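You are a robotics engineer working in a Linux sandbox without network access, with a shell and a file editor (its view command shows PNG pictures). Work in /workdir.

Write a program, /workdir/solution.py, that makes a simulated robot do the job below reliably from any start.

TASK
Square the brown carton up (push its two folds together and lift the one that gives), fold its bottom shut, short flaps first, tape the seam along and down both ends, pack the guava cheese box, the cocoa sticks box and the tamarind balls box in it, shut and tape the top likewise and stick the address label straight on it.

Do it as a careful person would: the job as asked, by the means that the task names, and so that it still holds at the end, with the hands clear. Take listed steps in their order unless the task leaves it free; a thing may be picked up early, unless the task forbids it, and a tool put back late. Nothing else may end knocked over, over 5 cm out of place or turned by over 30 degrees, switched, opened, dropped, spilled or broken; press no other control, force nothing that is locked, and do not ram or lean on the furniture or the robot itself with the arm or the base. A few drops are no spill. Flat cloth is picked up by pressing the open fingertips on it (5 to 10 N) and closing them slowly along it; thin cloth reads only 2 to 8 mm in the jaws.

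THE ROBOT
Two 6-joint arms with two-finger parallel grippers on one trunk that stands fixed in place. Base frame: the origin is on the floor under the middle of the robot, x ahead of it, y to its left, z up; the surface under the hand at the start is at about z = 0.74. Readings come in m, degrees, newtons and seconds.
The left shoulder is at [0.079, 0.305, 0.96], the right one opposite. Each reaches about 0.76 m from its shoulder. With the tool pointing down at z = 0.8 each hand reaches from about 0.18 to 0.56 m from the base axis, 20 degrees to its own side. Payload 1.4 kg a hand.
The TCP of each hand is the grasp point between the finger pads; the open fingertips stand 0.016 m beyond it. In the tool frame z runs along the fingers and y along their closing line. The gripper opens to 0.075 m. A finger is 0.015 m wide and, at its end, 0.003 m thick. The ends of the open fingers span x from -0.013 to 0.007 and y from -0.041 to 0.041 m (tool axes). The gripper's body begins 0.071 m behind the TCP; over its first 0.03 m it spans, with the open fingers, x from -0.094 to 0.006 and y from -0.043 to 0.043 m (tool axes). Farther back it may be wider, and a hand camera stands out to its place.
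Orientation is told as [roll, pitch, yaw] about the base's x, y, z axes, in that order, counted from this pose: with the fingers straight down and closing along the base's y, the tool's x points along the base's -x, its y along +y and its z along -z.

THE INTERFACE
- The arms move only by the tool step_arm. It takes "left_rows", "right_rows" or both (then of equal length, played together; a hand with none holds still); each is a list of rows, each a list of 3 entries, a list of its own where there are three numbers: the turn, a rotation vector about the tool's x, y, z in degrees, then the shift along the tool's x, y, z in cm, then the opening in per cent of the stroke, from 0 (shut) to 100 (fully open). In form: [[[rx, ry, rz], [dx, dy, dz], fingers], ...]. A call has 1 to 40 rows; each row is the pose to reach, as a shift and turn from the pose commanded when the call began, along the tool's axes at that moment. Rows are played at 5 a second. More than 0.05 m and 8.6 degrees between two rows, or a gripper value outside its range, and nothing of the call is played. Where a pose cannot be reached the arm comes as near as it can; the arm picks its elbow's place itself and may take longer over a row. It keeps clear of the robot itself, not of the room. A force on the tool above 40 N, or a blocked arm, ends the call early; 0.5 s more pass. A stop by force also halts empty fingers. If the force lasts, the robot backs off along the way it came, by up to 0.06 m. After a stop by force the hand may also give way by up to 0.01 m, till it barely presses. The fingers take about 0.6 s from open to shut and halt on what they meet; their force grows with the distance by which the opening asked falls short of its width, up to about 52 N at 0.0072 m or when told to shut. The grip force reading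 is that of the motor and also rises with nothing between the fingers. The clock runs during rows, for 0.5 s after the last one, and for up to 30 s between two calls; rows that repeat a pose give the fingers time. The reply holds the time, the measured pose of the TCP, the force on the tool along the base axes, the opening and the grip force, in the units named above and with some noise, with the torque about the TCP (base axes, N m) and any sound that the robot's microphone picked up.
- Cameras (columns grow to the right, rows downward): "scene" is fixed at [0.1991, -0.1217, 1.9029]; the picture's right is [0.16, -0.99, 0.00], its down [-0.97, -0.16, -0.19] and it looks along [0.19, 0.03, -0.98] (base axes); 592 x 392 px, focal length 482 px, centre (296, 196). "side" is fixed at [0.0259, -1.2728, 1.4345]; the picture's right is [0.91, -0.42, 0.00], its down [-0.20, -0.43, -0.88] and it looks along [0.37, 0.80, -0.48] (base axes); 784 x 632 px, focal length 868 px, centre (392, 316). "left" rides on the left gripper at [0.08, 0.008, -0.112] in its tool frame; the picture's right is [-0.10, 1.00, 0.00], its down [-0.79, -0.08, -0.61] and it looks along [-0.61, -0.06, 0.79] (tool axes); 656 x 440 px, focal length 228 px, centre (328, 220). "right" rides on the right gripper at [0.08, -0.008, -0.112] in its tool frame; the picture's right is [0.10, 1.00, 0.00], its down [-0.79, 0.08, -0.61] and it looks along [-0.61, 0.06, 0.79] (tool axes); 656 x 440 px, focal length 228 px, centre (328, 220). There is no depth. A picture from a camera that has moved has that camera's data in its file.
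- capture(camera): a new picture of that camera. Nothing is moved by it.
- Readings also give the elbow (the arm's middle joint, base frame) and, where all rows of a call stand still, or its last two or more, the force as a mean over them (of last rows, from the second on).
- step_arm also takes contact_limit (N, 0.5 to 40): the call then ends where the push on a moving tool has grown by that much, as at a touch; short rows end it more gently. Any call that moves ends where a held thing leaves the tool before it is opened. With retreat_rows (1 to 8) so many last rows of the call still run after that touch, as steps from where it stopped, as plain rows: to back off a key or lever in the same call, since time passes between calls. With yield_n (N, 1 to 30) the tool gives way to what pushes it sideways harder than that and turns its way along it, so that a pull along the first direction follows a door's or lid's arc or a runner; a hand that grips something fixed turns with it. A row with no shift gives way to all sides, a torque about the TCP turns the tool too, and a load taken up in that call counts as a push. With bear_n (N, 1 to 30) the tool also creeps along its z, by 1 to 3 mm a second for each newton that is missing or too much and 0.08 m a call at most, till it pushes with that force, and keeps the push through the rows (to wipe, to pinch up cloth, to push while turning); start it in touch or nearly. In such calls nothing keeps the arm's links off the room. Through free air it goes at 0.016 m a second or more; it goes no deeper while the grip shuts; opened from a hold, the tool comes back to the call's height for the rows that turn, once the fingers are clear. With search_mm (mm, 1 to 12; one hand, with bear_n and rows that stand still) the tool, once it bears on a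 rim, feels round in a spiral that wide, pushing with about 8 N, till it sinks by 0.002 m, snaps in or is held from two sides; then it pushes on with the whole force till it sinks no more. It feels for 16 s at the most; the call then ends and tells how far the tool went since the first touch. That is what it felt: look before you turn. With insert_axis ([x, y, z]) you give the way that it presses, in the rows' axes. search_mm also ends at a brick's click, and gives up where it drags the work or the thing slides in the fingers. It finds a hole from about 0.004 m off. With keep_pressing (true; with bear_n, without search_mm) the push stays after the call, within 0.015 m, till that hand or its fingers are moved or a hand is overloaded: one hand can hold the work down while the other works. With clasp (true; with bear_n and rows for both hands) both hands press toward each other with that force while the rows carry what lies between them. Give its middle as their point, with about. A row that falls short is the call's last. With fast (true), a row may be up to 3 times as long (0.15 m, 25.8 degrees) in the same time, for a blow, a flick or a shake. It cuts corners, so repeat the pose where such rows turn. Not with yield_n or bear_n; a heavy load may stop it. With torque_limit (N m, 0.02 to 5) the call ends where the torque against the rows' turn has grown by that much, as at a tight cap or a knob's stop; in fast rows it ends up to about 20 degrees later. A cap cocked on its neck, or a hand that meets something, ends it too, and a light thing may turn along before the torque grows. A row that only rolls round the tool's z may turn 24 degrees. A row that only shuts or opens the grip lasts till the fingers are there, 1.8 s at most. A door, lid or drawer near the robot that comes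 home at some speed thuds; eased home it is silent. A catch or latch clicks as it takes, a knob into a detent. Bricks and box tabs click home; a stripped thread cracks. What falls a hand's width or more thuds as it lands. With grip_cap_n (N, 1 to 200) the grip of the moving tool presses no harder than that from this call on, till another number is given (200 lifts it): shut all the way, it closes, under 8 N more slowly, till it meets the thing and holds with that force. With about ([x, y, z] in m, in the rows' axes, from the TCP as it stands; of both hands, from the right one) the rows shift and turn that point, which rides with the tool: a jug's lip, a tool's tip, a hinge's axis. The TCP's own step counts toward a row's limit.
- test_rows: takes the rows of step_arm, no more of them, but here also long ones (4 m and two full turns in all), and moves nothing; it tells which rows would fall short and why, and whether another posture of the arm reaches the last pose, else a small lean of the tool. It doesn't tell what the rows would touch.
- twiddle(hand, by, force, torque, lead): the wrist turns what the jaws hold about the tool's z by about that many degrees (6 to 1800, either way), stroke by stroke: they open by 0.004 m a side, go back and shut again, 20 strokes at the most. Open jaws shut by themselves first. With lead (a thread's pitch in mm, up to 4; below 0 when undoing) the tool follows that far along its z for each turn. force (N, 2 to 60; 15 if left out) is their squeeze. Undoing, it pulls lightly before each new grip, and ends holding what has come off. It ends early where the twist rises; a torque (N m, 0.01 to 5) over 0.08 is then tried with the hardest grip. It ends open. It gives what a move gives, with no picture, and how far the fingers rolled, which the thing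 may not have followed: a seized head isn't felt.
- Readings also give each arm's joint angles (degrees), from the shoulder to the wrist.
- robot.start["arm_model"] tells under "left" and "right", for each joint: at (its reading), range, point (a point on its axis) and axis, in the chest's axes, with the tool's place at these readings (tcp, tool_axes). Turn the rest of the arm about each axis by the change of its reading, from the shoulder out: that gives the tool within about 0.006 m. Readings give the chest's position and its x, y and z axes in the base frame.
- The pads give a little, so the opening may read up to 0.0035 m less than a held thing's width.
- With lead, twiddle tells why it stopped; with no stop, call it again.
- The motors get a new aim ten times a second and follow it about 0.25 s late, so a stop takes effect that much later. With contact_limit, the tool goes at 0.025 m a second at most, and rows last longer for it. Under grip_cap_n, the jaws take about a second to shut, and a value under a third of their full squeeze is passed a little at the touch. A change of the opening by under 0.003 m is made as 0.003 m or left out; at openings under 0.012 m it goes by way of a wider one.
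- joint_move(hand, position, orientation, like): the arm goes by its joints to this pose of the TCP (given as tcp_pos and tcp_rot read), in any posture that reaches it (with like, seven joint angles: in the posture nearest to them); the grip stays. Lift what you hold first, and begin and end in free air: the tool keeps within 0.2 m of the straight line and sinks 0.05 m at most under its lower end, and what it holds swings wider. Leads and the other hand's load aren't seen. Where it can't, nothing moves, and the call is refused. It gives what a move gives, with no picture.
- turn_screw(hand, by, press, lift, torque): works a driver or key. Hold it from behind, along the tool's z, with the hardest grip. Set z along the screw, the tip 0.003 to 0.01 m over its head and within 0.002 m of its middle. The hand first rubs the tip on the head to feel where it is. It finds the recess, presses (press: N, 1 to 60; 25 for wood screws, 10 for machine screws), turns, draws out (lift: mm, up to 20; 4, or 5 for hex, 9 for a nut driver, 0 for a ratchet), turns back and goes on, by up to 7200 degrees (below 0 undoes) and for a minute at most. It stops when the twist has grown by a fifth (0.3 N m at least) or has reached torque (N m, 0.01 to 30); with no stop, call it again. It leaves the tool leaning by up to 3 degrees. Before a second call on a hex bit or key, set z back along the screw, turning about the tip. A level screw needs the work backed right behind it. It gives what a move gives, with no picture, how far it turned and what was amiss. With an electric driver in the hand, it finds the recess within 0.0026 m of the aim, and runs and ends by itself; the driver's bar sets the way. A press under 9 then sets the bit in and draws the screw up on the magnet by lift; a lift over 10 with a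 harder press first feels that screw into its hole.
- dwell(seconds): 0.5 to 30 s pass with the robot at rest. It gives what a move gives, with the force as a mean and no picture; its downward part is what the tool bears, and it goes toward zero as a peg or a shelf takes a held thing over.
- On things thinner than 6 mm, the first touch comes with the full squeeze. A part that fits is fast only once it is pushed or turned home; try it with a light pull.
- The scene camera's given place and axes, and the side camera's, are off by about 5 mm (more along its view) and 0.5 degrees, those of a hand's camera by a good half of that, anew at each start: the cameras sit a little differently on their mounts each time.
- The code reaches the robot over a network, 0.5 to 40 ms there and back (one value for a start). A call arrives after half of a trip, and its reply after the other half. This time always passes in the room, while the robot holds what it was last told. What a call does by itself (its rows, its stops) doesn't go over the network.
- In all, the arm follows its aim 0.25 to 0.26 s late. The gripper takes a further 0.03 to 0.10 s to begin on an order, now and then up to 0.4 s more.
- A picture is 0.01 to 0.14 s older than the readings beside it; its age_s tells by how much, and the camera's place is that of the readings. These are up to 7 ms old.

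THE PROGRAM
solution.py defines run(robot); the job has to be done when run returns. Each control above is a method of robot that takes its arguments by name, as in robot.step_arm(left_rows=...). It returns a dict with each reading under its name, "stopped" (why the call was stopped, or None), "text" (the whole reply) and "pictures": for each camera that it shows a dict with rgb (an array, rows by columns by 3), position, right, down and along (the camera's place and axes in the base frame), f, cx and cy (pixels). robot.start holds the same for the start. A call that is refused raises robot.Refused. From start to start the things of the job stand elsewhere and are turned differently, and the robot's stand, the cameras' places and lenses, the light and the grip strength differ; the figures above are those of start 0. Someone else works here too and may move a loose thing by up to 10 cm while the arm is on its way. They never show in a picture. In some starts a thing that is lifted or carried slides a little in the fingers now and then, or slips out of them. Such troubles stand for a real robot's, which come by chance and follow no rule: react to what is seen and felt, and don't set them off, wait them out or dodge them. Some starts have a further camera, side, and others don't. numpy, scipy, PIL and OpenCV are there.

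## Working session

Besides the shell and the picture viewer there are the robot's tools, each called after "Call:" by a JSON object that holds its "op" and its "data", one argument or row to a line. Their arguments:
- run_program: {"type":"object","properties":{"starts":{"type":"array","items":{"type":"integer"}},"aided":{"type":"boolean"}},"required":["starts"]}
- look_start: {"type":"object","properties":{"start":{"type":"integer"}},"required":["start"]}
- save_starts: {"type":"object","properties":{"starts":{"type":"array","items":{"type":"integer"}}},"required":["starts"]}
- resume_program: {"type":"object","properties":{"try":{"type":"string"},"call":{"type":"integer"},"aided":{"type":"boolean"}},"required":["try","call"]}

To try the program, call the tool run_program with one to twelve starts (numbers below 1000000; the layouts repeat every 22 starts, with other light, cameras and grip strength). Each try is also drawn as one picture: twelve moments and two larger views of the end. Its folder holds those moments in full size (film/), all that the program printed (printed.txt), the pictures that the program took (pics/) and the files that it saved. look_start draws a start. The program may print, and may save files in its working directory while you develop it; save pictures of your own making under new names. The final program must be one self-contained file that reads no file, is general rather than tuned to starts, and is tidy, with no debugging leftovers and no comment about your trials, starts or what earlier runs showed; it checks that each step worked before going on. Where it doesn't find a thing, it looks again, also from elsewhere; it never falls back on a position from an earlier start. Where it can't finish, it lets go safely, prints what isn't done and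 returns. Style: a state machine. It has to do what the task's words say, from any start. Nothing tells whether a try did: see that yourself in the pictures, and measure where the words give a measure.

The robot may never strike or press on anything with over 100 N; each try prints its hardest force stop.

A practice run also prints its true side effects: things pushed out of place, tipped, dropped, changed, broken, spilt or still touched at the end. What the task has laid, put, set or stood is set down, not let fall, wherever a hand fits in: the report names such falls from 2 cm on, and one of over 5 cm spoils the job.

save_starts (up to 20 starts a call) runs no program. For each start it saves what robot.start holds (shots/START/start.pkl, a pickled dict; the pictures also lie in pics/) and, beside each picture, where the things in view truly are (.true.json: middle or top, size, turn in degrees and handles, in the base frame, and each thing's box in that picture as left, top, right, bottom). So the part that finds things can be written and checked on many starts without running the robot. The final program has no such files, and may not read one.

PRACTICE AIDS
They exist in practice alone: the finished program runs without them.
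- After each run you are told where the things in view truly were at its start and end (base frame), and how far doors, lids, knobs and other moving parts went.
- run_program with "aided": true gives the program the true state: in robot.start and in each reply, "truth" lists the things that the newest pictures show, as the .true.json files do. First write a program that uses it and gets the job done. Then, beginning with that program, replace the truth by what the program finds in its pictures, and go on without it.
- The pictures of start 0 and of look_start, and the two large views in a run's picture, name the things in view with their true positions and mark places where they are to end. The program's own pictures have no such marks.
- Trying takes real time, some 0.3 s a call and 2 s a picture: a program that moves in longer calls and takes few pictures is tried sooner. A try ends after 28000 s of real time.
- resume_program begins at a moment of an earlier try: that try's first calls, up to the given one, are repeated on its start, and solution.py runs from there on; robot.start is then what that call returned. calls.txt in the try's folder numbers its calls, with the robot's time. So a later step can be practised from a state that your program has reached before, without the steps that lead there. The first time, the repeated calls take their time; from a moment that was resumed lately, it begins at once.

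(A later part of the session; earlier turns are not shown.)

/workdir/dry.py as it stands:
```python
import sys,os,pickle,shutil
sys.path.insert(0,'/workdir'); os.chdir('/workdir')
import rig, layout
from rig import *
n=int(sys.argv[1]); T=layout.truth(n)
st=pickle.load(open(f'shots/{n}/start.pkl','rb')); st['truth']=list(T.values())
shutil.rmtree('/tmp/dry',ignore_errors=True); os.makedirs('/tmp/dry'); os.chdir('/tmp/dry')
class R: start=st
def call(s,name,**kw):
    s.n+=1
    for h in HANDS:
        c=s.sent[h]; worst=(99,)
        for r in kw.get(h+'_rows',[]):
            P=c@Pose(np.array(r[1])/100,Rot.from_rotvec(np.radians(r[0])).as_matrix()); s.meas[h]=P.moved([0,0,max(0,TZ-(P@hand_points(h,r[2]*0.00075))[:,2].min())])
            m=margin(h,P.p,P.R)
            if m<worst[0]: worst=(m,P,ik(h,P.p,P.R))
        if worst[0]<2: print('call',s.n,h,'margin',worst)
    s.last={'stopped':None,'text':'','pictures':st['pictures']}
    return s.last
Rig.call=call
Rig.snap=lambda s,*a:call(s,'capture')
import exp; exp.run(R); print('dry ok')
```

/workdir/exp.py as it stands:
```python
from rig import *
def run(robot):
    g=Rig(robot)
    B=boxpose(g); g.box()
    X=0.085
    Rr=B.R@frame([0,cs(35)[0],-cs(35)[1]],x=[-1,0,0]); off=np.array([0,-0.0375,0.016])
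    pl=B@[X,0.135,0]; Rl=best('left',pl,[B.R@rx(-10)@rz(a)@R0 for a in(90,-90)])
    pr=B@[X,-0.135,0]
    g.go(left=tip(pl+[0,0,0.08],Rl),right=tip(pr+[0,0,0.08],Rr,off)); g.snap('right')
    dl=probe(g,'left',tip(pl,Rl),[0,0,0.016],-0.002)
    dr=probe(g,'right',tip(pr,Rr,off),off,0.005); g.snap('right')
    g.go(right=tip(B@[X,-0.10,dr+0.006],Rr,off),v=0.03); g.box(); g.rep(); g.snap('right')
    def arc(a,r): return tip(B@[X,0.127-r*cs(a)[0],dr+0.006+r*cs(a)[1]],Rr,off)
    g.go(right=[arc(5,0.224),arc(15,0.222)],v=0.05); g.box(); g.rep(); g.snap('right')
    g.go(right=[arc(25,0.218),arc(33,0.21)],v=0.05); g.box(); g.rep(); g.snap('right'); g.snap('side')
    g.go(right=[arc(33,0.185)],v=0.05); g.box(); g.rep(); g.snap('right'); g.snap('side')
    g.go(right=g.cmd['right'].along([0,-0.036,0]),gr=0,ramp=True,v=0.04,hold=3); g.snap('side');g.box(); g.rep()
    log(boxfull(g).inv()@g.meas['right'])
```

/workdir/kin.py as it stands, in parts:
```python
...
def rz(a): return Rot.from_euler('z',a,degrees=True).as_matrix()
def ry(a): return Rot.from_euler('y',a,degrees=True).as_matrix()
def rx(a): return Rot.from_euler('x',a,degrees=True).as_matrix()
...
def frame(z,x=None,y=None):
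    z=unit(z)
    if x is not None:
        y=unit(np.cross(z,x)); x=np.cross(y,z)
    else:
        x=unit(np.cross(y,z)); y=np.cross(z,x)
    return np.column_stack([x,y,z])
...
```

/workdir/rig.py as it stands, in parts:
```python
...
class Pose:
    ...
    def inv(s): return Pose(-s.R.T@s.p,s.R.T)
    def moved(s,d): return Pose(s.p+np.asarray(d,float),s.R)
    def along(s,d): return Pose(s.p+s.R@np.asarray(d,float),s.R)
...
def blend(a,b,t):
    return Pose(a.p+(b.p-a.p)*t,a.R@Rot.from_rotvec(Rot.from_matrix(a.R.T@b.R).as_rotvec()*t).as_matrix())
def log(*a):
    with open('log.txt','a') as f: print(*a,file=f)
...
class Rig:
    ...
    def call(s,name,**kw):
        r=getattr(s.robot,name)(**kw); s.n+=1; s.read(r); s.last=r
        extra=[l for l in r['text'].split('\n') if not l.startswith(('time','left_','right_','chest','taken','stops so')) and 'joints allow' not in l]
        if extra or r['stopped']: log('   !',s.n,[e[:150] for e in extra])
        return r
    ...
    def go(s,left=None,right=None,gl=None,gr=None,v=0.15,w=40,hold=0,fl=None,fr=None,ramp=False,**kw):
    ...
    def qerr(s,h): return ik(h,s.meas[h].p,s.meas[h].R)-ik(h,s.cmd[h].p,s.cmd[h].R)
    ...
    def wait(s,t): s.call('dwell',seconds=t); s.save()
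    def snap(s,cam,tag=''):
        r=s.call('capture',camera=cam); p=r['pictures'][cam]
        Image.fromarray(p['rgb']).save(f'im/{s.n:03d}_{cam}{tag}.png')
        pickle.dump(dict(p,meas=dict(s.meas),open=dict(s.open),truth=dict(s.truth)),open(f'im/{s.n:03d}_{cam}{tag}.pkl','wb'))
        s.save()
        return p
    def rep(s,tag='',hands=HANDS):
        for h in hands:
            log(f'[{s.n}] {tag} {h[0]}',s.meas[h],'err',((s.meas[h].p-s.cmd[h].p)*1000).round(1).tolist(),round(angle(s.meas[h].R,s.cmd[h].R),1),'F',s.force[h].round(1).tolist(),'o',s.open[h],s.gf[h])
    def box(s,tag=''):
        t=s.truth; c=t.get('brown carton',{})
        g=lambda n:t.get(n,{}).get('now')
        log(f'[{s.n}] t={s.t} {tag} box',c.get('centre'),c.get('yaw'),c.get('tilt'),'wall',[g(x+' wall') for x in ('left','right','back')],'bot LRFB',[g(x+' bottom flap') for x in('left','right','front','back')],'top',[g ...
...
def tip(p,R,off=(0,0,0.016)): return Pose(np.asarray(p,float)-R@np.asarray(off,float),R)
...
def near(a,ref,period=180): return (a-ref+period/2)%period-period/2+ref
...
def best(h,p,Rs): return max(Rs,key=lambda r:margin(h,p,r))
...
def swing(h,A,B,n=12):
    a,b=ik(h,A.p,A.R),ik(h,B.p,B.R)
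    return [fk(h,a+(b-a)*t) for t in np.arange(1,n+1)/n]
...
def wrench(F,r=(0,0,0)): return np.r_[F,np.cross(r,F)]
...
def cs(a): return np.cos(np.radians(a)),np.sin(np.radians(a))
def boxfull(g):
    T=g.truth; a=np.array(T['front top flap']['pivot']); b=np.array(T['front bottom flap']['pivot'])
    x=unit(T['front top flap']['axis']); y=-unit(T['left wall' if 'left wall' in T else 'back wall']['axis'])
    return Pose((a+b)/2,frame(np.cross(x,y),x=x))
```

```bash
cd /workdir; sed -i 's/B.R@rx(-10)@rz(a)/B.R@rx(-15)@rz(a)/' exp.py; python3 dry.py 2; python3 dry.py 14
```

```text
dry ok
call 1 left margin (np.float64(-27.632532242551264), [0.3721, -0.1593, 0.8355] [0.0, 15.0, 94.0], array([ -50.70130341,   50.95325287,   68.75346098,   47.95764751,
         -8.60118269, -145.63253224]))
call 1 right margin (np.float64(-17.910677268424337), [0.3906, -0.4244, 0.8599] [55.0, 0.0, 4.0], array([-33.81841436,  67.41383381,  47.8836229 , 105.91067727,
        40.32298641, -53.53708991]))
call 3 left margin (np.float64(-27.632532242551264), [0.3721, -0.1593, 0.8205] [-0.0, 15.0, 94.0], array([ -50.70130341,   52.12064326,   70.1523697 ,   45.3913484 ,
         -8.60118269, -145.63253224]))
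call 4 left margin (np.float64(-27.632532242551264), [0.3721, -0.1593, 0.7706] [-0.0, 15.0, 94.0], array([ -50.70130341,   56.99191419,   73.04600612,   37.62644105,
         -8.60118269, -145.63253224]))
call 5 left margin (np.float64(-27.632532242551264), [0.3721, -0.1593, 0.7445] [-0.0, 15.0, 94.0], array([ -50.70130341,   60.08814136,   73.54413783,   34.03208217,
         -8.60118269, -145.63253224]))
call 6 left margin (np.float64(-27.632532242551264), [0.3721, -0.1593, 0.7555] [-0.0, 15.0, 94.0], array([ -50.70130341,   58.73581175,   73.41679502,   35.51175459,
         -8.60118269, -145.63253224]))
call 7 right margin (np.float64(-15.667473011186047), [0.3906, -0.4244, 0.8449] [55.0, 0.0, 4.0], array([-33.81841436,  68.66968867,  48.8709723 , 103.66747301,
        40.32298641, -53.53708991]))
call 8 right margin (np.float64(-9.438407902572635), [0.3906, -0.4244, 0.795] [55.0, 0.0, 4.0], array([-33.81841436,  74.08458643,  49.68513965,  97.4384079 ,
        40.32298641, -53.53708991]))
call 9 right margin (np.float64(-7.775901475789794), [0.3906, -0.4244, 0.7784] [55.0, 0.0, 4.0], array([-33.81841436,  76.29514965,  49.13708285,  95.77590148,
        40.32298641, -53.53708991]))
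call 10 right margin (np.float64(-8.645304957080128), [0.3906, -0.4244, 0.7874] [55.0, 0.0, 4.0], array([-33.81841436,  75.07821806,  49.48461096,  96.64530496,
        40.32298641, -53.53708991]))
call 12 right margin (np.float64(-6.902574466536294), [0.3902, -0.4185, 0.7875] [55.0, 0.0, 4.0], array([-33.24262639,  73.70389653,  52.23048642,  94.90257447,
        40.70091207, -52.96570909]))
call 14 right margin (np.float64(-3.6900852513102933), [0.3873, -0.3769, 0.8458] [55.0, 0.0, 4.0], array([-28.85827102,  59.12555856,  66.95502827,  91.69008525,
        43.47991084, -48.39390931]))
call 16 right margin (np.float64(-5.331797708045102), [0.3861, -0.3593, 0.8813] [55.0, 0.0, 4.0], array([-26.86037911,  52.95462034,  69.93879422,  93.33179771,
        44.68240196, -46.17265463]))
call 19 right margin (np.float64(-2.4223944089602014), [0.3841, -0.3317, 0.8982] [55.0, 0.0, 4.0], array([-23.55517794,  47.44483992,  75.5841099 ,  90.42239441,
        46.57144402, -42.2932928 ]))
dry ok
```

Call:
{"op": "run_program", "data": {
  "starts": [2],
  "aided": true
}}

```text
start 2: the program ran to its end; ended at 23 s after 23 calls; force stops 0; side effects: parcel back bottom is still touched; parcel back top is still touched; picture: runs/021_start2/film.png
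truly, at the start (base frame, m): brown carton middle [0.399, -0.11, 0.742], turned -3.0 degrees; guava cheese box middle [0.344, 0.06, 0.756], turned 5.0 degrees; brown carton inside top [0.397, -0.154, 0.813], turned -3.0 degrees; cocoa sticks box middle [0.426, 0.144, 0.758], turned -18.0 degrees; tamarind balls box middle [0.479, 0.315, 0.759], turned 31.0 degrees; address label middle [0.589, 0.226, 0.815], turned -120.0 degrees; brown carton left bottom flap middle [0.359, -0.19, 0.748], turned to 0.0 degrees (shut 90.0, open 0.0); brown carton left wall middle [0.364, -0.107, 0.748], turned to 2.0 degrees (shut 90.0, open 0.0); brown carton front bottom flap middle [0.394, -0.196, 0.742], turned to 0.0 degrees (shut 90.0, open 0.0); brown carton left top flap middle [0.369, -0.025, 0.748], turned to 0.0 degrees (shut 90.0, open 0.0); brown carton front top flap middle [0.405, -0.023, 0.742], turned to 0.0 degrees (shut 90.0, open 0.0); brown carton back bottom flap middle [0.534, -0.204, 0.751], turned to 0.0 degrees (shut 90.0, open 0.0); brown carton back wall middle [0.539, -0.118, 0.751], turned to 178.0 degrees (shut 90.0, open 0.0); brown carton back top flap middle [0.544, -0.032, 0.751], turned to 0.0 degrees (shut 90.0, open 0.0); brown carton right top flap middle [0.579, -0.038, 0.744], turned to -0.0 degrees (shut 90.0, open 0.0); label feeder middle [0.622, 0.207, 0.777], turned -120.0 degrees
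truly, at the end (base frame, m): brown carton middle [0.405, -0.084, 0.801], turned 2.0 degrees; guava cheese box middle [0.344, 0.06, 0.756], turned 5.0 degrees; brown carton inside top [0.404, -0.086, 0.886], turned 2.0 degrees; cocoa sticks box middle [0.426, 0.144, 0.758], turned -18.0 degrees; tamarind balls box middle [0.479, 0.315, 0.759], turned 31.0 degrees; address label middle [0.589, 0.226, 0.815], turned -120.0 degrees; brown carton back bottom flap middle [0.547, -0.146, 0.857], turned to -5.1 degrees (shut 90.0, open 0.0); brown carton back top flap middle [0.541, 0.001, 0.765], turned to 1.4 degrees (shut 90.0, open 0.0); brown carton front bottom flap middle [0.407, -0.158, 0.844], turned to -1.6 degrees (shut 90.0, open 0.0); brown carton front top flap middle [0.402, -0.009, 0.759], turned to 2.8 degrees (shut 90.0, open 0.0); brown carton left bottom flap middle [0.372, -0.153, 0.848], turned to 0.0 degrees (shut 90.0, open 0.0); brown carton back wall middle [0.544, -0.073, 0.81], turned to 178.0 degrees (shut 90.0, open 0.0); brown carton left top flap middle [0.366, -0.01, 0.766], turned to -2.2 degrees (shut 90.0, open 0.0); brown carton right wall middle [0.58, -0.075, 0.805], turned to 2.0 degrees (shut 90.0, open 0.0); brown carton left wall middle [0.369, -0.082, 0.806], turned to 2.0 degrees (shut 90.0, open 0.0); label feeder middle [0.622, 0.207, 0.777], turned -120.0 degrees
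truly, parts that move: brown carton left bottom flap turns from 90 (shut) to 0 (open) degrees: 0 at the start, 0 to 0 on the way, 0 at the end; brown carton left wall turns from 90 (shut) to 0 (open) degrees: 2 at the start, 2 to 2.2 on the way, 2 at the end; brown carton front bottom flap turns from 90 (shut) to 0 (open) degrees: 0 at the start, -2.1 to 0 on the way, -1.6 at the end; brown carton left top flap turns from 90 (shut) to 0 (open) degrees: 0 at the start, -2.2 to 0 on the way, -2.2 at the end; brown carton front top flap turns from 90 (shut) to 0 (open) degrees: 0 at the start, 0 to 2.8 on the way, 2.8 at the end; brown carton back bottom flap turns from 90 (shut) to 0 (open) degrees: 0 at the start, -5.1 to 0 on the way, -5.1 at the end; brown carton back wall turns from 90 (shut) to 0 (open) degrees: 178 at the start, 177.8 to 178 on the way, 178 at the end; brown carton back top flap turns from 90 (shut) to 0 (open) degrees: 0 at the start, 0 to 1.4 on the way, 1.4 at the end
```

```bash
cd /workdir; sed -i "s/and 'joints allow' not in l/and 'joints allow' not in l and 'as much as was asked' not in l/; s/if extra or r\['stopped'\]: log/if extra: log/" rig.py; W=170 ./L 3 0.6 | grep -v '\]  l '
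```

```text
runs/021_start2
[0] t=0.0  box [0.399, -0.11, 0.742] -3.0 0 wall [2.0, None, 178.0] bot LRFB [0.0, None, 0.0, 0.0] top [0.0, -0.0, 0.0, 0.0]
   ! 4 ["stopped in row 5 (left hand): the force on the tool changed by as much as was asked; the commanded pose now lies on the row's line, as far along as th"]
  probe 0.0063 0.0048 -1.6 1.5
probe left 0.0049 -0.0012
   ! 8 ["stopped in row 6 (right hand): the force on the tool changed by as much as was asked; the commanded pose now lies on the row's line, as far along as t"]
  probe 0.0057 0.0051 -0.4 3.0
probe right 0.0051 0.004
[12] t=14.6  box [0.4, -0.1, 0.742] -3.0 0 wall [2.0, None, 178.0] bot LRFB [0.0, -0.0, -0.1, -0.2] top [0.0, -0.0, 0.0, 0.2]
[12]  r [0.4794, -0.211, 0.7884] [54.0, -1.0, -2.6] err [0.3, -5.1, -2.6] 1.5 F [5.8, -5.9, 0.4] o 0.0749 0.1
[14] t=16.5  box [0.402, -0.098, 0.768] -2.0 13 wall [2.2, None, 177.8] bot LRFB [0.0, -0.0, -0.4, -1.8] top [-0.0, 0.0, 0.5, 0.2]
[14]  r [0.4805, -0.1972, 0.8406] [53.1, -1.4, -2.4] err [0.8, -3.8, -7.8] 2.4 F [0.4, -2.1, -2.2] o 0.0749 0.1
[16] t=18.6  box [0.404, -0.085, 0.799] 1.0 29 wall [2.0, None, 178.0] bot LRFB [0.0, -0.0, -0.6, -2.0] top [-1.0, -0.2, 1.5, 0.7]
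[16]  r [0.4848, -0.1595, 0.8975] [53.0, -2.1, -2.6] err [3.0, -4.4, -7.8] 2.9 F [8.3, -5.0, 0.0] o 0.0749 0.1
[19] t=20.2  box [0.405, -0.082, 0.799] 3.0 29 wall [2.0, None, 178.0] bot LRFB [0.0, -0.0, -2.1, -3.1] top [-1.3, None, 1.9, 1.1]
[19]  r [0.483, -0.1379, 0.8874] [52.6, -1.1, -2.8] err [0.2, -3.7, -4.3] 2.6 F [-0.8, -2.4, 0.6] o 0.0749 0.0
[23] t=22.8  box [0.405, -0.084, 0.801] 2.0 31 wall [2.0, None, 178.0] bot LRFB [0.0, -0.0, -1.6, -5.1] top [-2.2, None, 2.8, 1.4]
[23]  r [0.4823, -0.1545, 0.8633] [54.5, 0.0, -3.5] err [0.5, 0.3, 1.1] 0.7 F [1.2, -0.3, 2.9] o 0.0027 60.4
[0.0755, -0.0951, 0.0152] [85.0, 3.4, -4.7]
```

View /workdir/tmp/a.png

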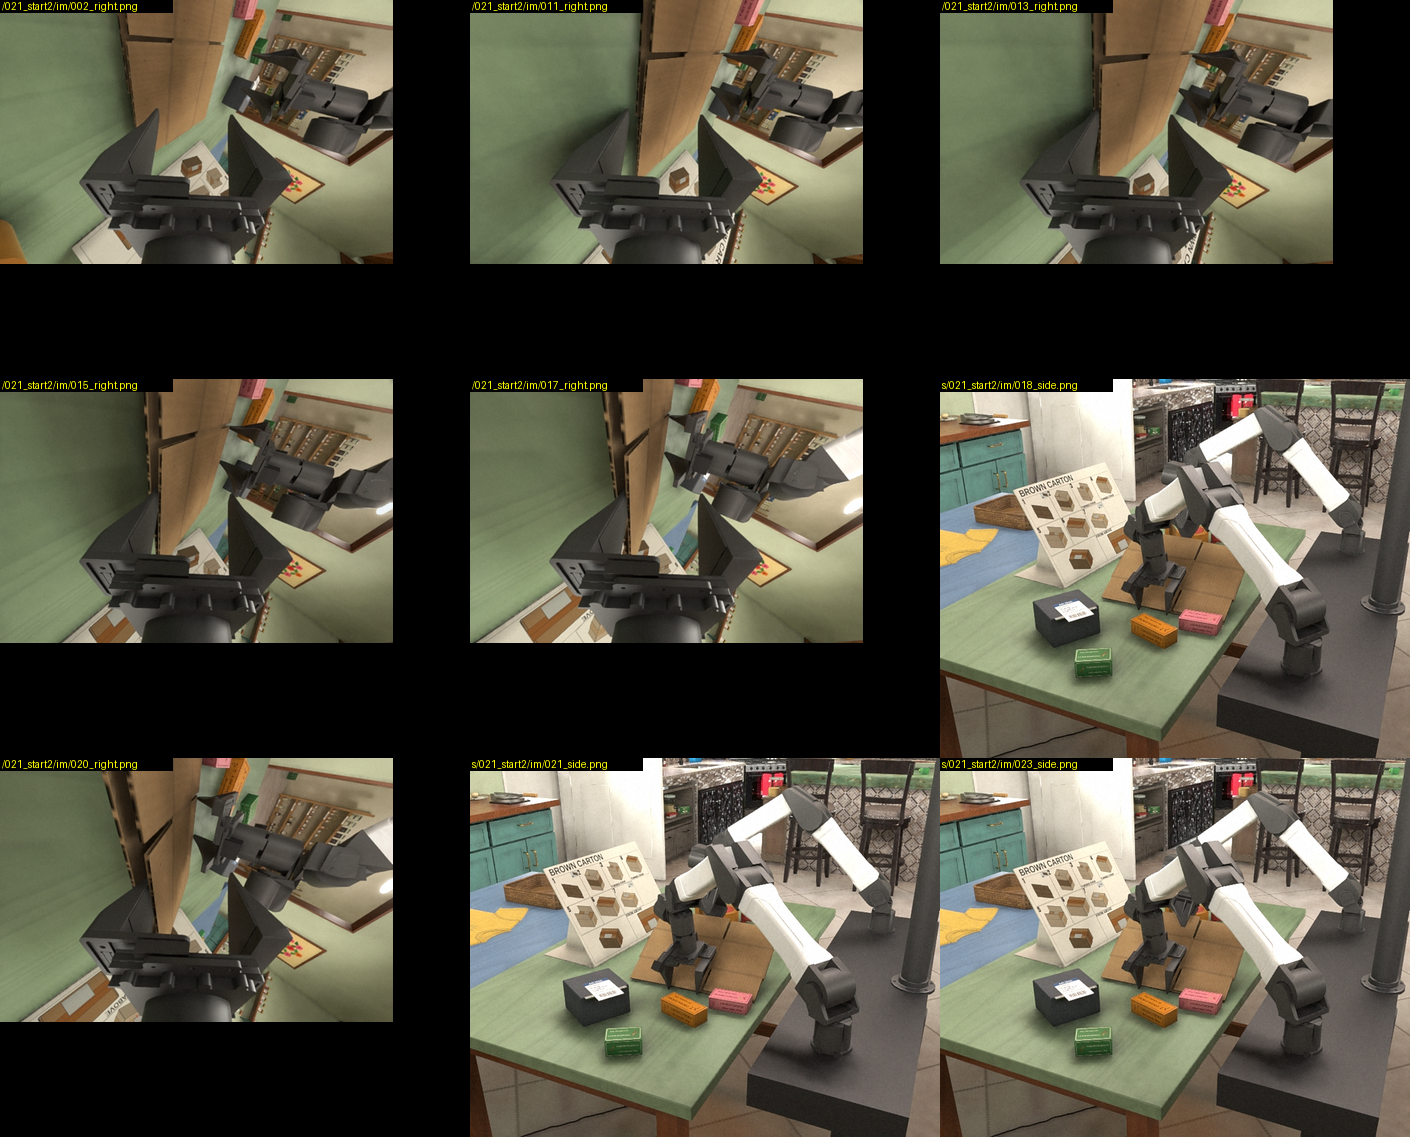

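```bash
cd /workdir; cat > exp.py <<'E'
from rig import *
def run(robot):
    g=Rig(robot,('021_start2',23))
    H=Pose([0.076,-0.095,0.012],frame([0,1,0],x=[-1,0,0]))
    R=rz(-60)@rx(-35); C=Pose(np.array([0.43,-0.26,0.885])-R@H.p,R)
    Rl=best('left',C@[-0.085,-0.03,0],[R@frame([0.8,0.15,-0.6],x=[0,s,0]) for s in(1,-1)])
    L=lambda z:tip(C@[-0.085,-0.03,z],Rl)
    g.go(left=g.cmd['left'].moved([0,0.06,0.1]))
    g.go(left=L(0.06).moved([0,0.05,0]),right=[g.cmd['right'].moved([0,0,0.025]),C@H]); g.box(); log(C.inv()@boxfull(g)); g.snap('scene')
    g.go(left=L(0.004),v=0.05); g.box(); g.snap('side')
    def arc(a): return C.along([0.12*(cs(a)[0]-1),0,0.12*cs(a)[1]])@H
    for top in (20,45,80,105):
        for a in np.linspace(0,top,1+top//20)[1:]:
            F=5*R@[-cs(a)[1],0,cs(a)[0]]
            g.go(left=L(0.004),right=arc(a),fl=wrench(-F),fr=wrench(F,L(0).p-arc(a).p),v=0.06)
        g.snap('side'); g.box(f'at {top}'); g.rep(); log('   tip',(boxfull(g).inv()@g.meas['left']@[0,0,0.016]).round(3),g.qerr('left').round(1),g.qerr('right').round(1))
        g.go(left=L(0.004),right=arc(max(0,top-40)),fl=np.zeros(6),fr=np.zeros(6),v=0.06); g.box('back')
    g.wait(15); g.snap('side'); g.box()
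E
python3 dry.py 2
```

```text
dry ok
```

Call:
{"op": "resume_program", "data": {
  "try": "021_start2",
  "call": 23,
  "aided": true
}}

```text
start 2: the program ran to its end; ended at 71 s after 27 calls; force stops 0; side effects: parcel back bottom is still touched; picture: runs/022_start2/film.png
truly, at the start (base frame, m): brown carton middle [0.399, -0.11, 0.742], turned -3.0 degrees; guava cheese box middle [0.344, 0.06, 0.756], turned 5.0 degrees; brown carton inside top [0.397, -0.154, 0.813], turned -3.0 degrees; cocoa sticks box middle [0.426, 0.144, 0.758], turned -18.0 degrees; tamarind balls box middle [0.479, 0.315, 0.759], turned 31.0 degrees; address label middle [0.589, 0.226, 0.815], turned -120.0 degrees; brown carton left bottom flap middle [0.359, -0.19, 0.748], turned to 0.0 degrees (shut 90.0, open 0.0); brown carton left wall middle [0.364, -0.107, 0.748], turned to 2.0 degrees (shut 90.0, open 0.0); brown carton front bottom flap middle [0.394, -0.196, 0.742], turned to 0.0 degrees (shut 90.0, open 0.0); brown carton left top flap middle [0.369, -0.025, 0.748], turned to 0.0 degrees (shut 90.0, open 0.0); brown carton front top flap middle [0.405, -0.023, 0.742], turned to 0.0 degrees (shut 90.0, open 0.0); brown carton back bottom flap middle [0.534, -0.204, 0.751], turned to 0.0 degrees (shut 90.0, open 0.0); brown carton back wall middle [0.539, -0.118, 0.751], turned to 178.0 degrees (shut 90.0, open 0.0); brown carton back top flap middle [0.544, -0.032, 0.751], turned to 0.0 degrees (shut 90.0, open 0.0); brown carton right top flap middle [0.579, -0.038, 0.744], turned to -0.0 degrees (shut 90.0, open 0.0); label feeder middle [0.622, 0.207, 0.777], turned -120.0 degrees
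truly, at the end (base frame, m): brown carton middle [0.485, -0.208, 0.801], turned -54.0 degrees; guava cheese box middle [0.344, 0.06, 0.756], turned 5.0 degrees; brown carton inside top [0.482, -0.208, 0.885], turned -54.0 degrees; cocoa sticks box middle [0.426, 0.144, 0.758], turned -18.0 degrees; tamarind balls box middle [0.479, 0.315, 0.759], turned 31.0 degrees; address label middle [0.589, 0.226, 0.815], turned -120.0 degrees; brown carton back bottom flap middle [0.489, -0.217, 0.97], turned to -3.8 degrees (shut 90.0, open 0.0); brown carton left wall middle [0.454, -0.105, 0.861], turned to 84.5 degrees (shut 90.0, open 0.0); brown carton left bottom flap middle [0.396, -0.147, 0.902], turned to 1.4 degrees (shut 90.0, open 0.0); brown carton back wall middle [0.549, -0.174, 0.925], turned to 95.5 degrees (shut 90.0, open 0.0); brown carton left top flap middle [0.512, -0.063, 0.82], turned to -1.3 degrees (shut 90.0, open 0.0); brown carton front bottom flap middle [0.424, -0.252, 0.843], turned to -1.4 degrees (shut 90.0, open 0.0); brown carton right bottom flap middle [0.522, -0.319, 0.906], turned to -0.5 degrees (shut 90.0, open 0.0); brown carton back top flap middle [0.61, -0.131, 0.882], turned to 0.2 degrees (shut 90.0, open 0.0); brown carton right wall middle [0.58, -0.277, 0.865], turned to 84.5 degrees (shut 90.0, open 0.0); brown carton front top flap middle [0.547, -0.164, 0.759], turned to 3.0 degrees (shut 90.0, open 0.0)
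truly, parts that move: brown carton left bottom flap turns from 90 (shut) to 0 (open) degrees: 0 at the start, 0 to 5.3 on the way, 1.4 at the end; brown carton left wall turns from 90 (shut) to 0 (open) degrees: 2 at the start, 2 to 129.2 on the way, 84.5 at the end; brown carton front bottom flap turns from 90 (shut) to 0 (open) degrees: 0 at the start, -2.1 to 0 on the way, -1.4 at the end; brown carton left top flap turns from 90 (shut) to 0 (open) degrees: 0 at the start, -2.2 to 0 on the way, -1.3 at the end; brown carton front top flap turns from 90 (shut) to 0 (open) degrees: 0 at the start, 0 to 3 on the way, 3 at the end; brown carton back bottom flap turns from 90 (shut) to 0 (open) degrees: 0 at the start, -5.4 to 3.7 on the way, -3.8 at the end; brown carton back wall turns from 90 (shut) to 0 (open) degrees: 178 at the start, 50.8 to 178 on the way, 95.5 at the end; brown carton back top flap turns from 90 (shut) to 0 (open) degrees: 0 at the start, 0 to 1.4 on the way, 0.2 at the end
```

```bash
cd /workdir; W=170 ./L 4 0.5
```

```text
runs/022_start2
[25] t=27.9  box [0.434, -0.157, 0.811] -53.0 35 wall [4.4, None, 175.6] bot LRFB [0.0, None, -1.6, -0.4] top [-1.4, None, 1.5, 0.3]
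[-0.0119, -0.0077, -0.0172] [179.9, 4.9, -175.0]
[27] t=30.3  box [0.434, -0.157, 0.811] -53.0 35 wall [4.4, None, 175.6] bot LRFB [0.0, None, -1.6, -0.4] top [-1.4, None, 1.5, 0.2]
[30] t=31.9 at 20 box [0.438, -0.16, 0.822] -52.0 34 wall [28.7, None, 151.3] bot LRFB [0.0, None, -1.5, 1.9] top [-1.4, None, 1.3, 0.2]
[30]  l [0.372, -0.0852, 0.8374] [46.5, -31.2, -142.9] err [-16.3, -1.7, -12.9] 3.3 F [2.2, -0.8, 3.1] o 0.0749 0.0
[30]  r [0.4472, -0.2318, 0.933] [57.5, 2.1, -58.5] err [0.4, 10.2, 14.4] 3.6 F [-0.4, -1.1, -6.3] o 0.0027 60.3
   tip [-0.089 -0.011 -0.003] [-0.9  0.7  1.   0.4 -1.7 -0.4] [ 0.6 -0.9 -0.4 -0.4  2.8  2.2]
[31] t=33.5 back box [0.432, -0.163, 0.807] -54.0 33 wall [10.2, None, 169.8] bot LRFB [0.0, None, -1.5, -1.5] top [-1.3, None, 1.4, 0.2]
[34] t=36.1 at 45 box [0.445, -0.177, 0.812] -51.0 36 wall [56.9, None, 123.1] bot LRFB [0.0, -0.5, -1.5, 3.7] top [-1.3, -0.3, 1.4, 0.2]
[34]  l [0.3784, -0.0861, 0.8412] [47.0, -30.8, -142.3] err [-9.9, -2.6, -9.1] 2.3 F [-0.4, 3.1, 1.9] o 0.0749 0.1
[34]  r [0.4499, -0.1912, 0.9644] [57.6, 1.8, -57.4] err [-4.7, 14.0, 9.9] 4.1 F [-0.3, -4.0, -4.0] o 0.0027 59.7
   tip [-0.101 -0.011  0.015] [-0.7  0.8  0.1  0.7 -1.  -0.6] [ 1.  -0.8  0.7 -1.8  3.1  1.5]
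[35] t=38.4 back box [0.433, -0.164, 0.803] -53.0 31 wall [17.8, None, 162.2] bot LRFB [0.0, -0.5, -1.5, -2.8] top [-1.3, -0.3, 1.4, 0.2]
[40] t=43.8 at 80 box [0.489, -0.201, 0.814] -50.0 36 wall [107.7, None, 72.3] bot LRFB [0.0, -0.5, -1.4, 2.2] top [-1.3, -0.3, 1.5, 0.2]
[40]  l [0.3878, -0.0907, 0.8561] [50.2, -30.3, -143.4] err [-0.5, -7.2, 5.8] 1.4 F [-1.5, 2.3, -3.9] o 0.0749 0.0
[40]  r [0.4274, -0.1229, 0.9838] [56.0, 3.3, -56.4] err [-11.7, 17.3, 2.0] 5.0 F [3.0, -2.6, -1.0] o 0.0027 60.0
   tip [-0.139 -0.026  0.015] [-0.4  0.  -0.7 -0.6 -0.7 -0.5] [ 1.3 -0.2  1.  -1.1  3.8  1.5]
[41] t=46.0 back box [0.451, -0.176, 0.8] -53.0 30 wall [49.3, None, 130.7] bot LRFB [0.0, -0.5, -1.4, -4.4] top [-1.3, -0.3, 2.7, 0.2]
[47] t=52.9 at 105 box [0.51, -0.207, 0.828] -55.0 33 wall [129.2, None, 50.8] bot LRFB [5.3, None, -1.4, -1.5] top [-1.3, None, 1.4, 0.2]
[47]  l [0.394, -0.0855, 0.8585] [50.1, -30.0, -142.0] err [5.7, -2.0, 8.2] 1.3 F [-2.8, 4.8, -7.1] o 0.0745 0.0
[47]  r [0.4081, -0.0921, 0.9757] [55.0, 1.3, -60.7] err [-3.9, 3.8, -4.2] 1.5 F [4.4, -8.9, 1.6] o 0.0023 60.3
   tip [-0.154 -0.035  0.001] [ 0.3 -0.4 -0.8 -0.1  0.  -0.7] [ 0.9 -0.1  1.4 -1.4 -0.6  2. ]
[48] t=55.2 back box [0.485, -0.208, 0.801] -54.0 30 wall [84.5, None, 95.5] bot LRFB [1.4, None, -1.4, -3.8] top [-1.3, None, 3.0, 0.2]
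[50] t=70.7  box [0.485, -0.208, 0.801] -54.0 30 wall [84.5, None, 95.5] bot LRFB [1.4, -0.5, -1.4, -3.8] top [-1.3, -0.3, 3.0, 0.2]
```

View /workdir/tmp/a.png

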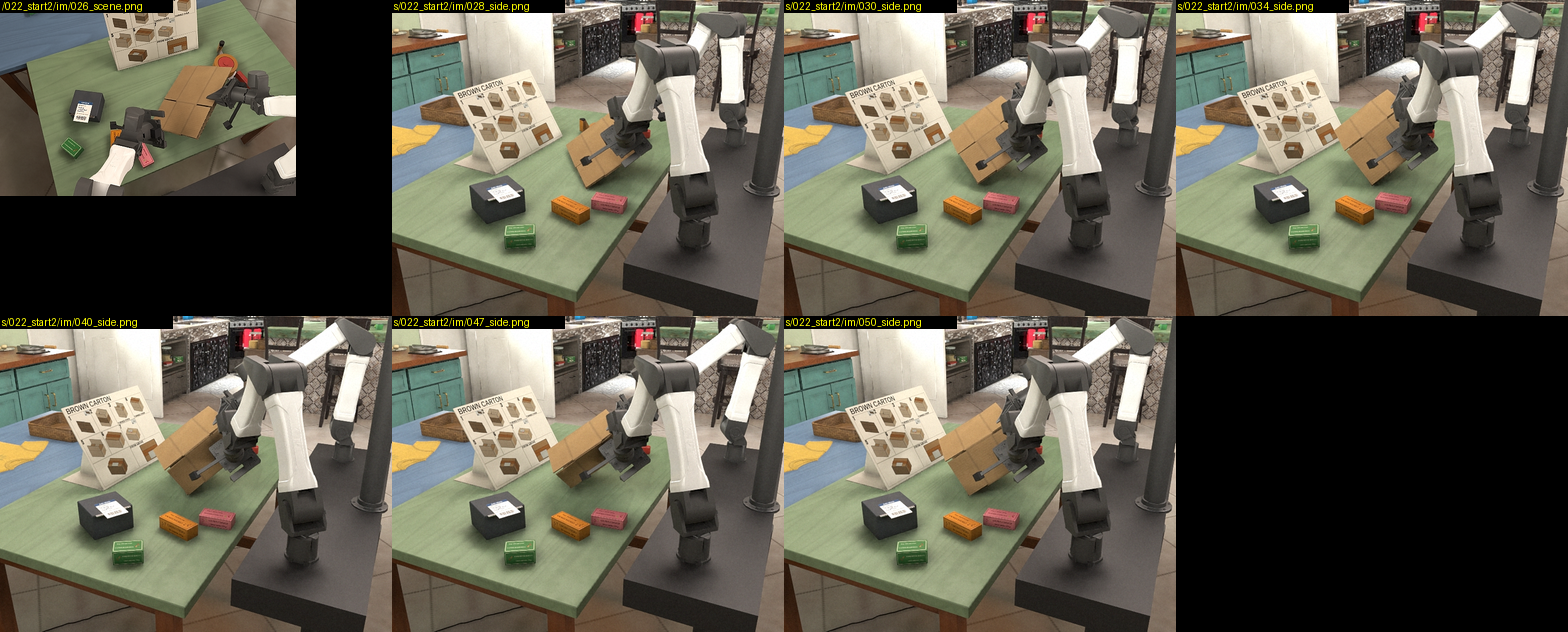

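```bash
cd /workdir; cat >> rig.py <<'E'
def rim(g,end):
    """frame at the centre of the upper rim, x along the seam"""
    T=g.truth; a=np.array(T[f'front {end} flap']['pivot']); b=np.array(T[f'back {end} flap']['pivot'])
    x=T[f'front {end} flap']['axis']; yaw=near(np.degrees(np.arctan2(x[1],x[0])),-45)
    return Pose((a+b)/2,rz(yaw))
def aim(az,el,roll=0): return rz(az)@ry(90+el)@rz(roll)
E
cat > exp.py <<'E'
from rig import *
def run(robot):
    g=Rig(robot,('022_start2',40))
    Z=np.zeros(6)
    g.go(left=[g.cmd['left'].along([0,0,-0.07]),Pose([0.33,0.1,0.95],aim(-40,70))],fl=Z,fr=Z,v=0.1); g.box('free')
    H=Pose([-0.064,-0.095,0.068],frame([0,1,0],x=[-1,0,0]))
    C=Pose([0.45,-0.19,0.861],rz(-45)@rx(-90))
    P=C@H
    g.go(right=[blend(g.cmd['right'],P,0.5).moved([0,0,0.03]),blend(g.cmd['right'],P,0.85).moved([0,0,0.02]),P],v=0.05,w=20); g.snap('side'); g.box('stand'); g.rep()
    g.go(gr=60,hold=2); g.go(right=Pose(P.p+[-0.01,-0.01,0.07],rz(45)@ry(-15)@rz(-45)@P.R)); g.go(right=swing('right',g.cmd['right'],Pose([0.42,-0.35,1.05],aim(20,55))))
    g.snap('side'); g.snap('scene'); g.box('let go'); log(rim(g,'bottom'))
E
python3 dry.py 2
```

```text
call 42 right margin (np.float64(-0.6820050609129424), [0.4528, -0.0967, 0.956] [0.0, 0.0, -45.0], array([2.21209050e+01, 4.64288763e+01, 4.48891187e+01, 8.86820051e+01,
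       1.26834223e-14, 6.71209050e+01]))
call 44 right margin (np.float64(-0.682005060912843), [0.4528, -0.0967, 0.956] [0.0, 0.0, -45.0], array([2.21209050e+01, 4.64288763e+01, 4.48891187e+01, 8.86820051e+01,
       4.04656665e-15, 6.71209050e+01]))
dry ok
```

```bash
cd /workdir; sed -i 's/\[0.45,-0.19,0.861\]/[0.42,-0.18,0.861]/' exp.py; python3 dry.py 2
```

```text
dry ok
```

Call:
{"op": "resume_program", "data": {
  "try": "022_start2",
  "call": 40,
  "aided": true
}}

```text
start 2: the program ran to its end; ended at 57 s after 8 calls; force stops 0; side effects: none; picture: runs/023_start2/film.png
truly, at the start (base frame, m): brown carton middle [0.399, -0.11, 0.742], turned -3.0 degrees; guava cheese box middle [0.344, 0.06, 0.756], turned 5.0 degrees; brown carton inside top [0.397, -0.154, 0.813], turned -3.0 degrees; cocoa sticks box middle [0.426, 0.144, 0.758], turned -18.0 degrees; tamarind balls box middle [0.479, 0.315, 0.759], turned 31.0 degrees; address label middle [0.589, 0.226, 0.815], turned -120.0 degrees; brown carton left bottom flap middle [0.359, -0.19, 0.748], turned to 0.0 degrees (shut 90.0, open 0.0); brown carton left wall middle [0.364, -0.107, 0.748], turned to 2.0 degrees (shut 90.0, open 0.0); brown carton front bottom flap middle [0.394, -0.196, 0.742], turned to 0.0 degrees (shut 90.0, open 0.0); brown carton left top flap middle [0.369, -0.025, 0.748], turned to 0.0 degrees (shut 90.0, open 0.0); brown carton front top flap middle [0.405, -0.023, 0.742], turned to 0.0 degrees (shut 90.0, open 0.0); brown carton back bottom flap middle [0.534, -0.204, 0.751], turned to 0.0 degrees (shut 90.0, open 0.0); brown carton back wall middle [0.539, -0.118, 0.751], turned to 178.0 degrees (shut 90.0, open 0.0); brown carton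 back top flap middle [0.544, -0.032, 0.751], turned to 0.0 degrees (shut 90.0, open 0.0); brown carton right top flap middle [0.579, -0.038, 0.744], turned to -0.0 degrees (shut 90.0, open 0.0); label feeder middle [0.622, 0.207, 0.777], turned -120.0 degrees
truly, at the end (base frame, m): brown carton middle [0.332, -0.148, 0.861], turned -40.0 degrees; guava cheese box middle [0.344, 0.06, 0.756], turned 5.0 degrees; brown carton inside top [0.378, -0.093, 0.906], turned -40.0 degrees; cocoa sticks box middle [0.426, 0.144, 0.758], turned -18.0 degrees; tamarind balls box middle [0.479, 0.315, 0.759], turned 31.0 degrees; address label middle [0.589, 0.226, 0.815], turned -120.0 degrees; brown carton left bottom flap middle [0.322, -0.065, 0.944], turned to 0.0 degrees (shut 90.0, open 0.0); brown carton left wall middle [0.322, -0.065, 0.861], turned to 49.8 degrees (shut 90.0, open 0.0); brown carton right bottom flap middle [0.483, -0.205, 0.944], turned to -0.5 degrees (shut 90.0, open 0.0); brown carton left top flap middle [0.322, -0.064, 0.779], turned to -1.3 degrees (shut 90.0, open 0.0); brown carton front bottom flap middle [0.331, -0.149, 0.948], turned to -1.4 degrees (shut 90.0, open 0.0); brown carton right wall middle [0.483, -0.205, 0.861], turned to 49.8 degrees (shut 90.0, open 0.0); brown carton back bottom flap middle [0.472, -0.123, 0.948], turned to 1.3 degrees (shut 90.0, open 0.0); brown carton back wall middle [0.472, -0.122, 0.861], turned to 130.2 degrees (shut 90.0, open 0.0); brown carton front top flap middle [0.333, -0.148, 0.775], turned to 1.4 degrees (shut 90.0, open 0.0); brown carton right top flap middle [0.483, -0.205, 0.779], turned to -0.3 degrees (shut 90.0, open 0.0)
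truly, parts that move: brown carton left bottom flap turns from 90 (shut) to 0 (open) degrees: 0 at the start, 0 to 0 on the way, 0 at the end; brown carton left wall turns from 90 (shut) to 0 (open) degrees: 2 at the start, 2 to 107.7 on the way, 49.8 at the end; brown carton front bottom flap turns from 90 (shut) to 0 (open) degrees: 0 at the start, -1.6 to 0 on the way, -1.4 at the end; brown carton left top flap turns from 90 (shut) to 0 (open) degrees: 0 at the start, -2.2 to 0 on the way, -1.3 at the end; brown carton front top flap turns from 90 (shut) to 0 (open) degrees: 0 at the start, 0 to 2.8 on the way, 1.4 at the end; brown carton back bottom flap turns from 90 (shut) to 0 (open) degrees: 0 at the start, -5.4 to 3.7 on the way, 1.3 at the end; brown carton back wall turns from 90 (shut) to 0 (open) degrees: 178 at the start, 72.3 to 178 on the way, 130.2 at the end; brown carton back top flap turns from 90 (shut) to 0 (open) degrees: 0 at the start, 0 to 1.4 on the way, 0.1 at the end
```

```bash
cd /workdir; W=170 ./L 3 0.6
```

```text
runs/023_start2
[41] t=47.8 free box [0.436, -0.146, 0.814] -53.0 36 wall [65.9, 65.9, 114.1] bot LRFB [0.0, -0.5, -1.4, 0.8] top [-1.3, None, 1.4, 0.2]
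[43] t=51.3 stand box [0.332, -0.148, 0.861] -40.0 90 wall [49.8, 49.8, 130.2] bot LRFB [0.0, -0.5, -1.4, 2.4] top [-1.3, None, 1.4, 0.1]
[43]  l [0.3305, 0.1001, 0.9521] [-0.2, -20.5, -40.1] err [0.5, 0.1, 2.1] 0.6 F [-1.6, 1.7, -1.5] o 0.0749 0.2
[43]  r [0.4244, -0.0845, 0.9565] [1.5, -2.0, -44.3] err [1.6, 2.2, 0.5] 2.6 F [-6.9, -1.7, 6.1] o 0.0027 60.4
[48] t=56.6 let go box [0.332, -0.148, 0.861] -40.0 90 wall [49.8, 49.8, 130.2] bot LRFB [0.0, -0.5, -1.4, 1.3] top [-1.3, -0.3, 1.4, None]
[0.402, -0.135, 0.912] [180.0, 0.0, 139.5]
```

```bash
cd /workdir; cat > exp.py <<'E'
from rig import *
def run(robot):
    g=Rig(robot,('023_start2',43))
    D=np.array([0.39,-0.06,0.862]); H=Pose([0.041,-0.095,0],frame([0,1,0],x=[-1,0,0]))
    def both(a):
        yaw=-45-max(0,a-60)*0.55; C=Pose(D,rz(yaw)@rx(-90)); W=Pose(D,rz(yaw+a))
        return tip(W@[-0.115,0.002,0.02],aim(yaw+a-80,30,-90)),C@H
    l,r=both(30); g.go(left=[l.moved([0,0.04,0.05]),l],gl=0); a0=30
    for top in (90,115,135,150,165):
        w=[both(a) for a in np.linspace(a0,top,6)]
        g.go(left=[x[0] for x in w],right=[x[1] for x in w],v=0.08,w=25); g.snap('scene'); g.box(f'at {top}'); log(g.qerr('left').round(1),g.qerr('right').round(1))
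        a0=top-80
        w=[both(a) for a in np.linspace(top,a0,6)]
        g.go(left=[x[0] for x in w],right=[x[1] for x in w],v=0.08,w=25); g.box(f'back'); log(g.qerr('left').round(1),g.qerr('right').round(1))
E
python3 dry.py 2
```

```text
call 54 right margin (np.float64(-2.1639123933122306), [0.3868, -0.1009, 0.957] [0.0, 0.0, -94.5], array([ 2.56639124e+01,  1.91983864e+01,  8.72929001e+01,  7.35087135e+01,
       -6.39260303e-15,  1.20163912e+02]))
call 57 left margin (np.float64(-4.507041457097202), [0.3215, -0.1566, 0.89] [-60.0, 0.0, 72.2], array([ -69.6312061 ,   29.79973261,  114.94055353,  -11.65529402,
         42.94769305, -122.50704146]))
call 57 right margin (np.float64(-11.544615922859663), [0.381, -0.1, 0.957] [0.0, 0.0, -102.7], array([ 2.67946159e+01,  1.69496304e+01,  9.02729906e+01,  7.27773790e+01,
       -8.09996806e-15,  1.29544616e+02]))
call 59 left margin (np.float64(-0.3604261471177779), [0.3151, -0.1514, 0.89] [-60.0, -0.0, 68.3], array([ -68.94231477,   27.68783164,  119.29201267,  -16.62796109,
         39.44593393, -118.36042615]))
call 59 right margin (np.float64(-5.965608530434039), [0.3844, -0.1005, 0.957] [0.0, 0.0, -97.9], array([ 2.61044930e+01,  1.82626048e+01,  8.85436340e+01,  7.31937612e+01,
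       -7.10784225e-15,  1.23965609e+02]))
dry ok
```

```bash
cd /workdir; sed -i 's/\*0.55/*0.4/; s/aim(yaw+a-80,30,-90)/aim(yaw+a*0.85-72,30,-75)/' exp.py; python3 dry.py 2
```

```text
dry ok
```

Call:
{"op": "resume_program", "data": {
  "try": "023_start2",
  "call": 43,
  "aided": true
}}

```text
start 2: the program ran to its end; ended at 80 s after 16 calls; force stops 0; side effects: parcel back bottom is still touched; picture: runs/024_start2/film.png
truly, at the start (base frame, m): brown carton middle [0.399, -0.11, 0.742], turned -3.0 degrees; guava cheese box middle [0.344, 0.06, 0.756], turned 5.0 degrees; brown carton inside top [0.397, -0.154, 0.813], turned -3.0 degrees; cocoa sticks box middle [0.426, 0.144, 0.758], turned -18.0 degrees; tamarind balls box middle [0.479, 0.315, 0.759], turned 31.0 degrees; address label middle [0.589, 0.226, 0.815], turned -120.0 degrees; brown carton left bottom flap middle [0.359, -0.19, 0.748], turned to 0.0 degrees (shut 90.0, open 0.0); brown carton left wall middle [0.364, -0.107, 0.748], turned to 2.0 degrees (shut 90.0, open 0.0); brown carton front bottom flap middle [0.394, -0.196, 0.742], turned to 0.0 degrees (shut 90.0, open 0.0); brown carton left top flap middle [0.369, -0.025, 0.748], turned to 0.0 degrees (shut 90.0, open 0.0); brown carton front top flap middle [0.405, -0.023, 0.742], turned to 0.0 degrees (shut 90.0, open 0.0); brown carton back bottom flap middle [0.534, -0.204, 0.751], turned to 0.0 degrees (shut 90.0, open 0.0); brown carton back wall middle [0.539, -0.118, 0.751], turned to 178.0 degrees (shut 90.0, open 0.0); brown carton back top flap middle [0.544, -0.032, 0.751], turned to 0.0 degrees (shut 90.0, open 0.0); brown carton right top flap middle [0.579, -0.038, 0.744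], turned to -0.0 degrees (shut 90.0, open 0.0); label feeder middle [0.622, 0.207, 0.777], turned -120.0 degrees
truly, at the end (base frame, m): brown carton middle [0.34, -0.235, 0.867], turned -52.0 degrees; guava cheese box middle [0.344, 0.06, 0.756], turned 5.0 degrees; brown carton inside top [0.395, -0.189, 0.911], turned -52.0 degrees; cocoa sticks box middle [0.426, 0.144, 0.758], turned -18.0 degrees; tamarind balls box middle [0.479, 0.315, 0.759], turned 31.0 degrees; address label middle [0.589, 0.226, 0.815], turned -120.0 degrees; brown carton back bottom flap middle [0.457, -0.154, 0.952], turned to 2.3 degrees (shut 90.0, open 0.0); brown carton left wall middle [0.334, -0.112, 0.861], turned to 84.6 degrees (shut 90.0, open 0.0); brown carton left bottom flap middle [0.332, -0.107, 0.944], turned to -1.5 degrees (shut 90.0, open 0.0); brown carton back wall middle [0.46, -0.157, 0.866], turned to 95.4 degrees (shut 90.0, open 0.0); brown carton left top flap middle [0.336, -0.114, 0.779], turned to -1.5 degrees (shut 90.0, open 0.0); brown carton front bottom flap middle [0.337, -0.232, 0.953], turned to -1.4 degrees (shut 90.0, open 0.0); brown carton right bottom flap middle [0.464, -0.277, 0.954], turned to -1.4 degrees (shut 90.0, open 0.0); brown carton front top flap middle [0.342, -0.238, 0.78], turned to 1.2 degrees (shut 90.0, open 0.0); brown carton back top flap middle [0.46, -0.162, 0.78], turned to 3.6 degrees (shut 90.0, open 0.0); brown carton right wall middle [0.466, -0.28, 0.871], turned to 84.6 degrees (shut 90.0, open 0.0)
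truly, parts that move: brown carton left bottom flap turns from 90 (shut) to 0 (open) degrees: 0 at the start, -6.7 to 0 on the way, -1.5 at the end; brown carton left wall turns from 90 (shut) to 0 (open) degrees: 2 at the start, 2 to 135 on the way, 84.6 at the end; brown carton front bottom flap turns from 90 (shut) to 0 (open) degrees: 0 at the start, -1.4 to 0 on the way, -1.4 at the end; brown carton left top flap turns from 90 (shut) to 0 (open) degrees: 0 at the start, -5.4 to 0 on the way, -1.5 at the end; brown carton front top flap turns from 90 (shut) to 0 (open) degrees: 0 at the start, 0 to 1.5 on the way, 1.2 at the end; brown carton back bottom flap turns from 90 (shut) to 0 (open) degrees: 0 at the start, 0 to 12.5 on the way, 2.3 at the end; brown carton back wall turns from 90 (shut) to 0 (open) degrees: 178 at the start, 45 to 178 on the way, 95.4 at the end; brown carton back top flap turns from 90 (shut) to 0 (open) degrees: 0 at the start, -2.5 to 10.6 on the way, 3.6 at the end
```

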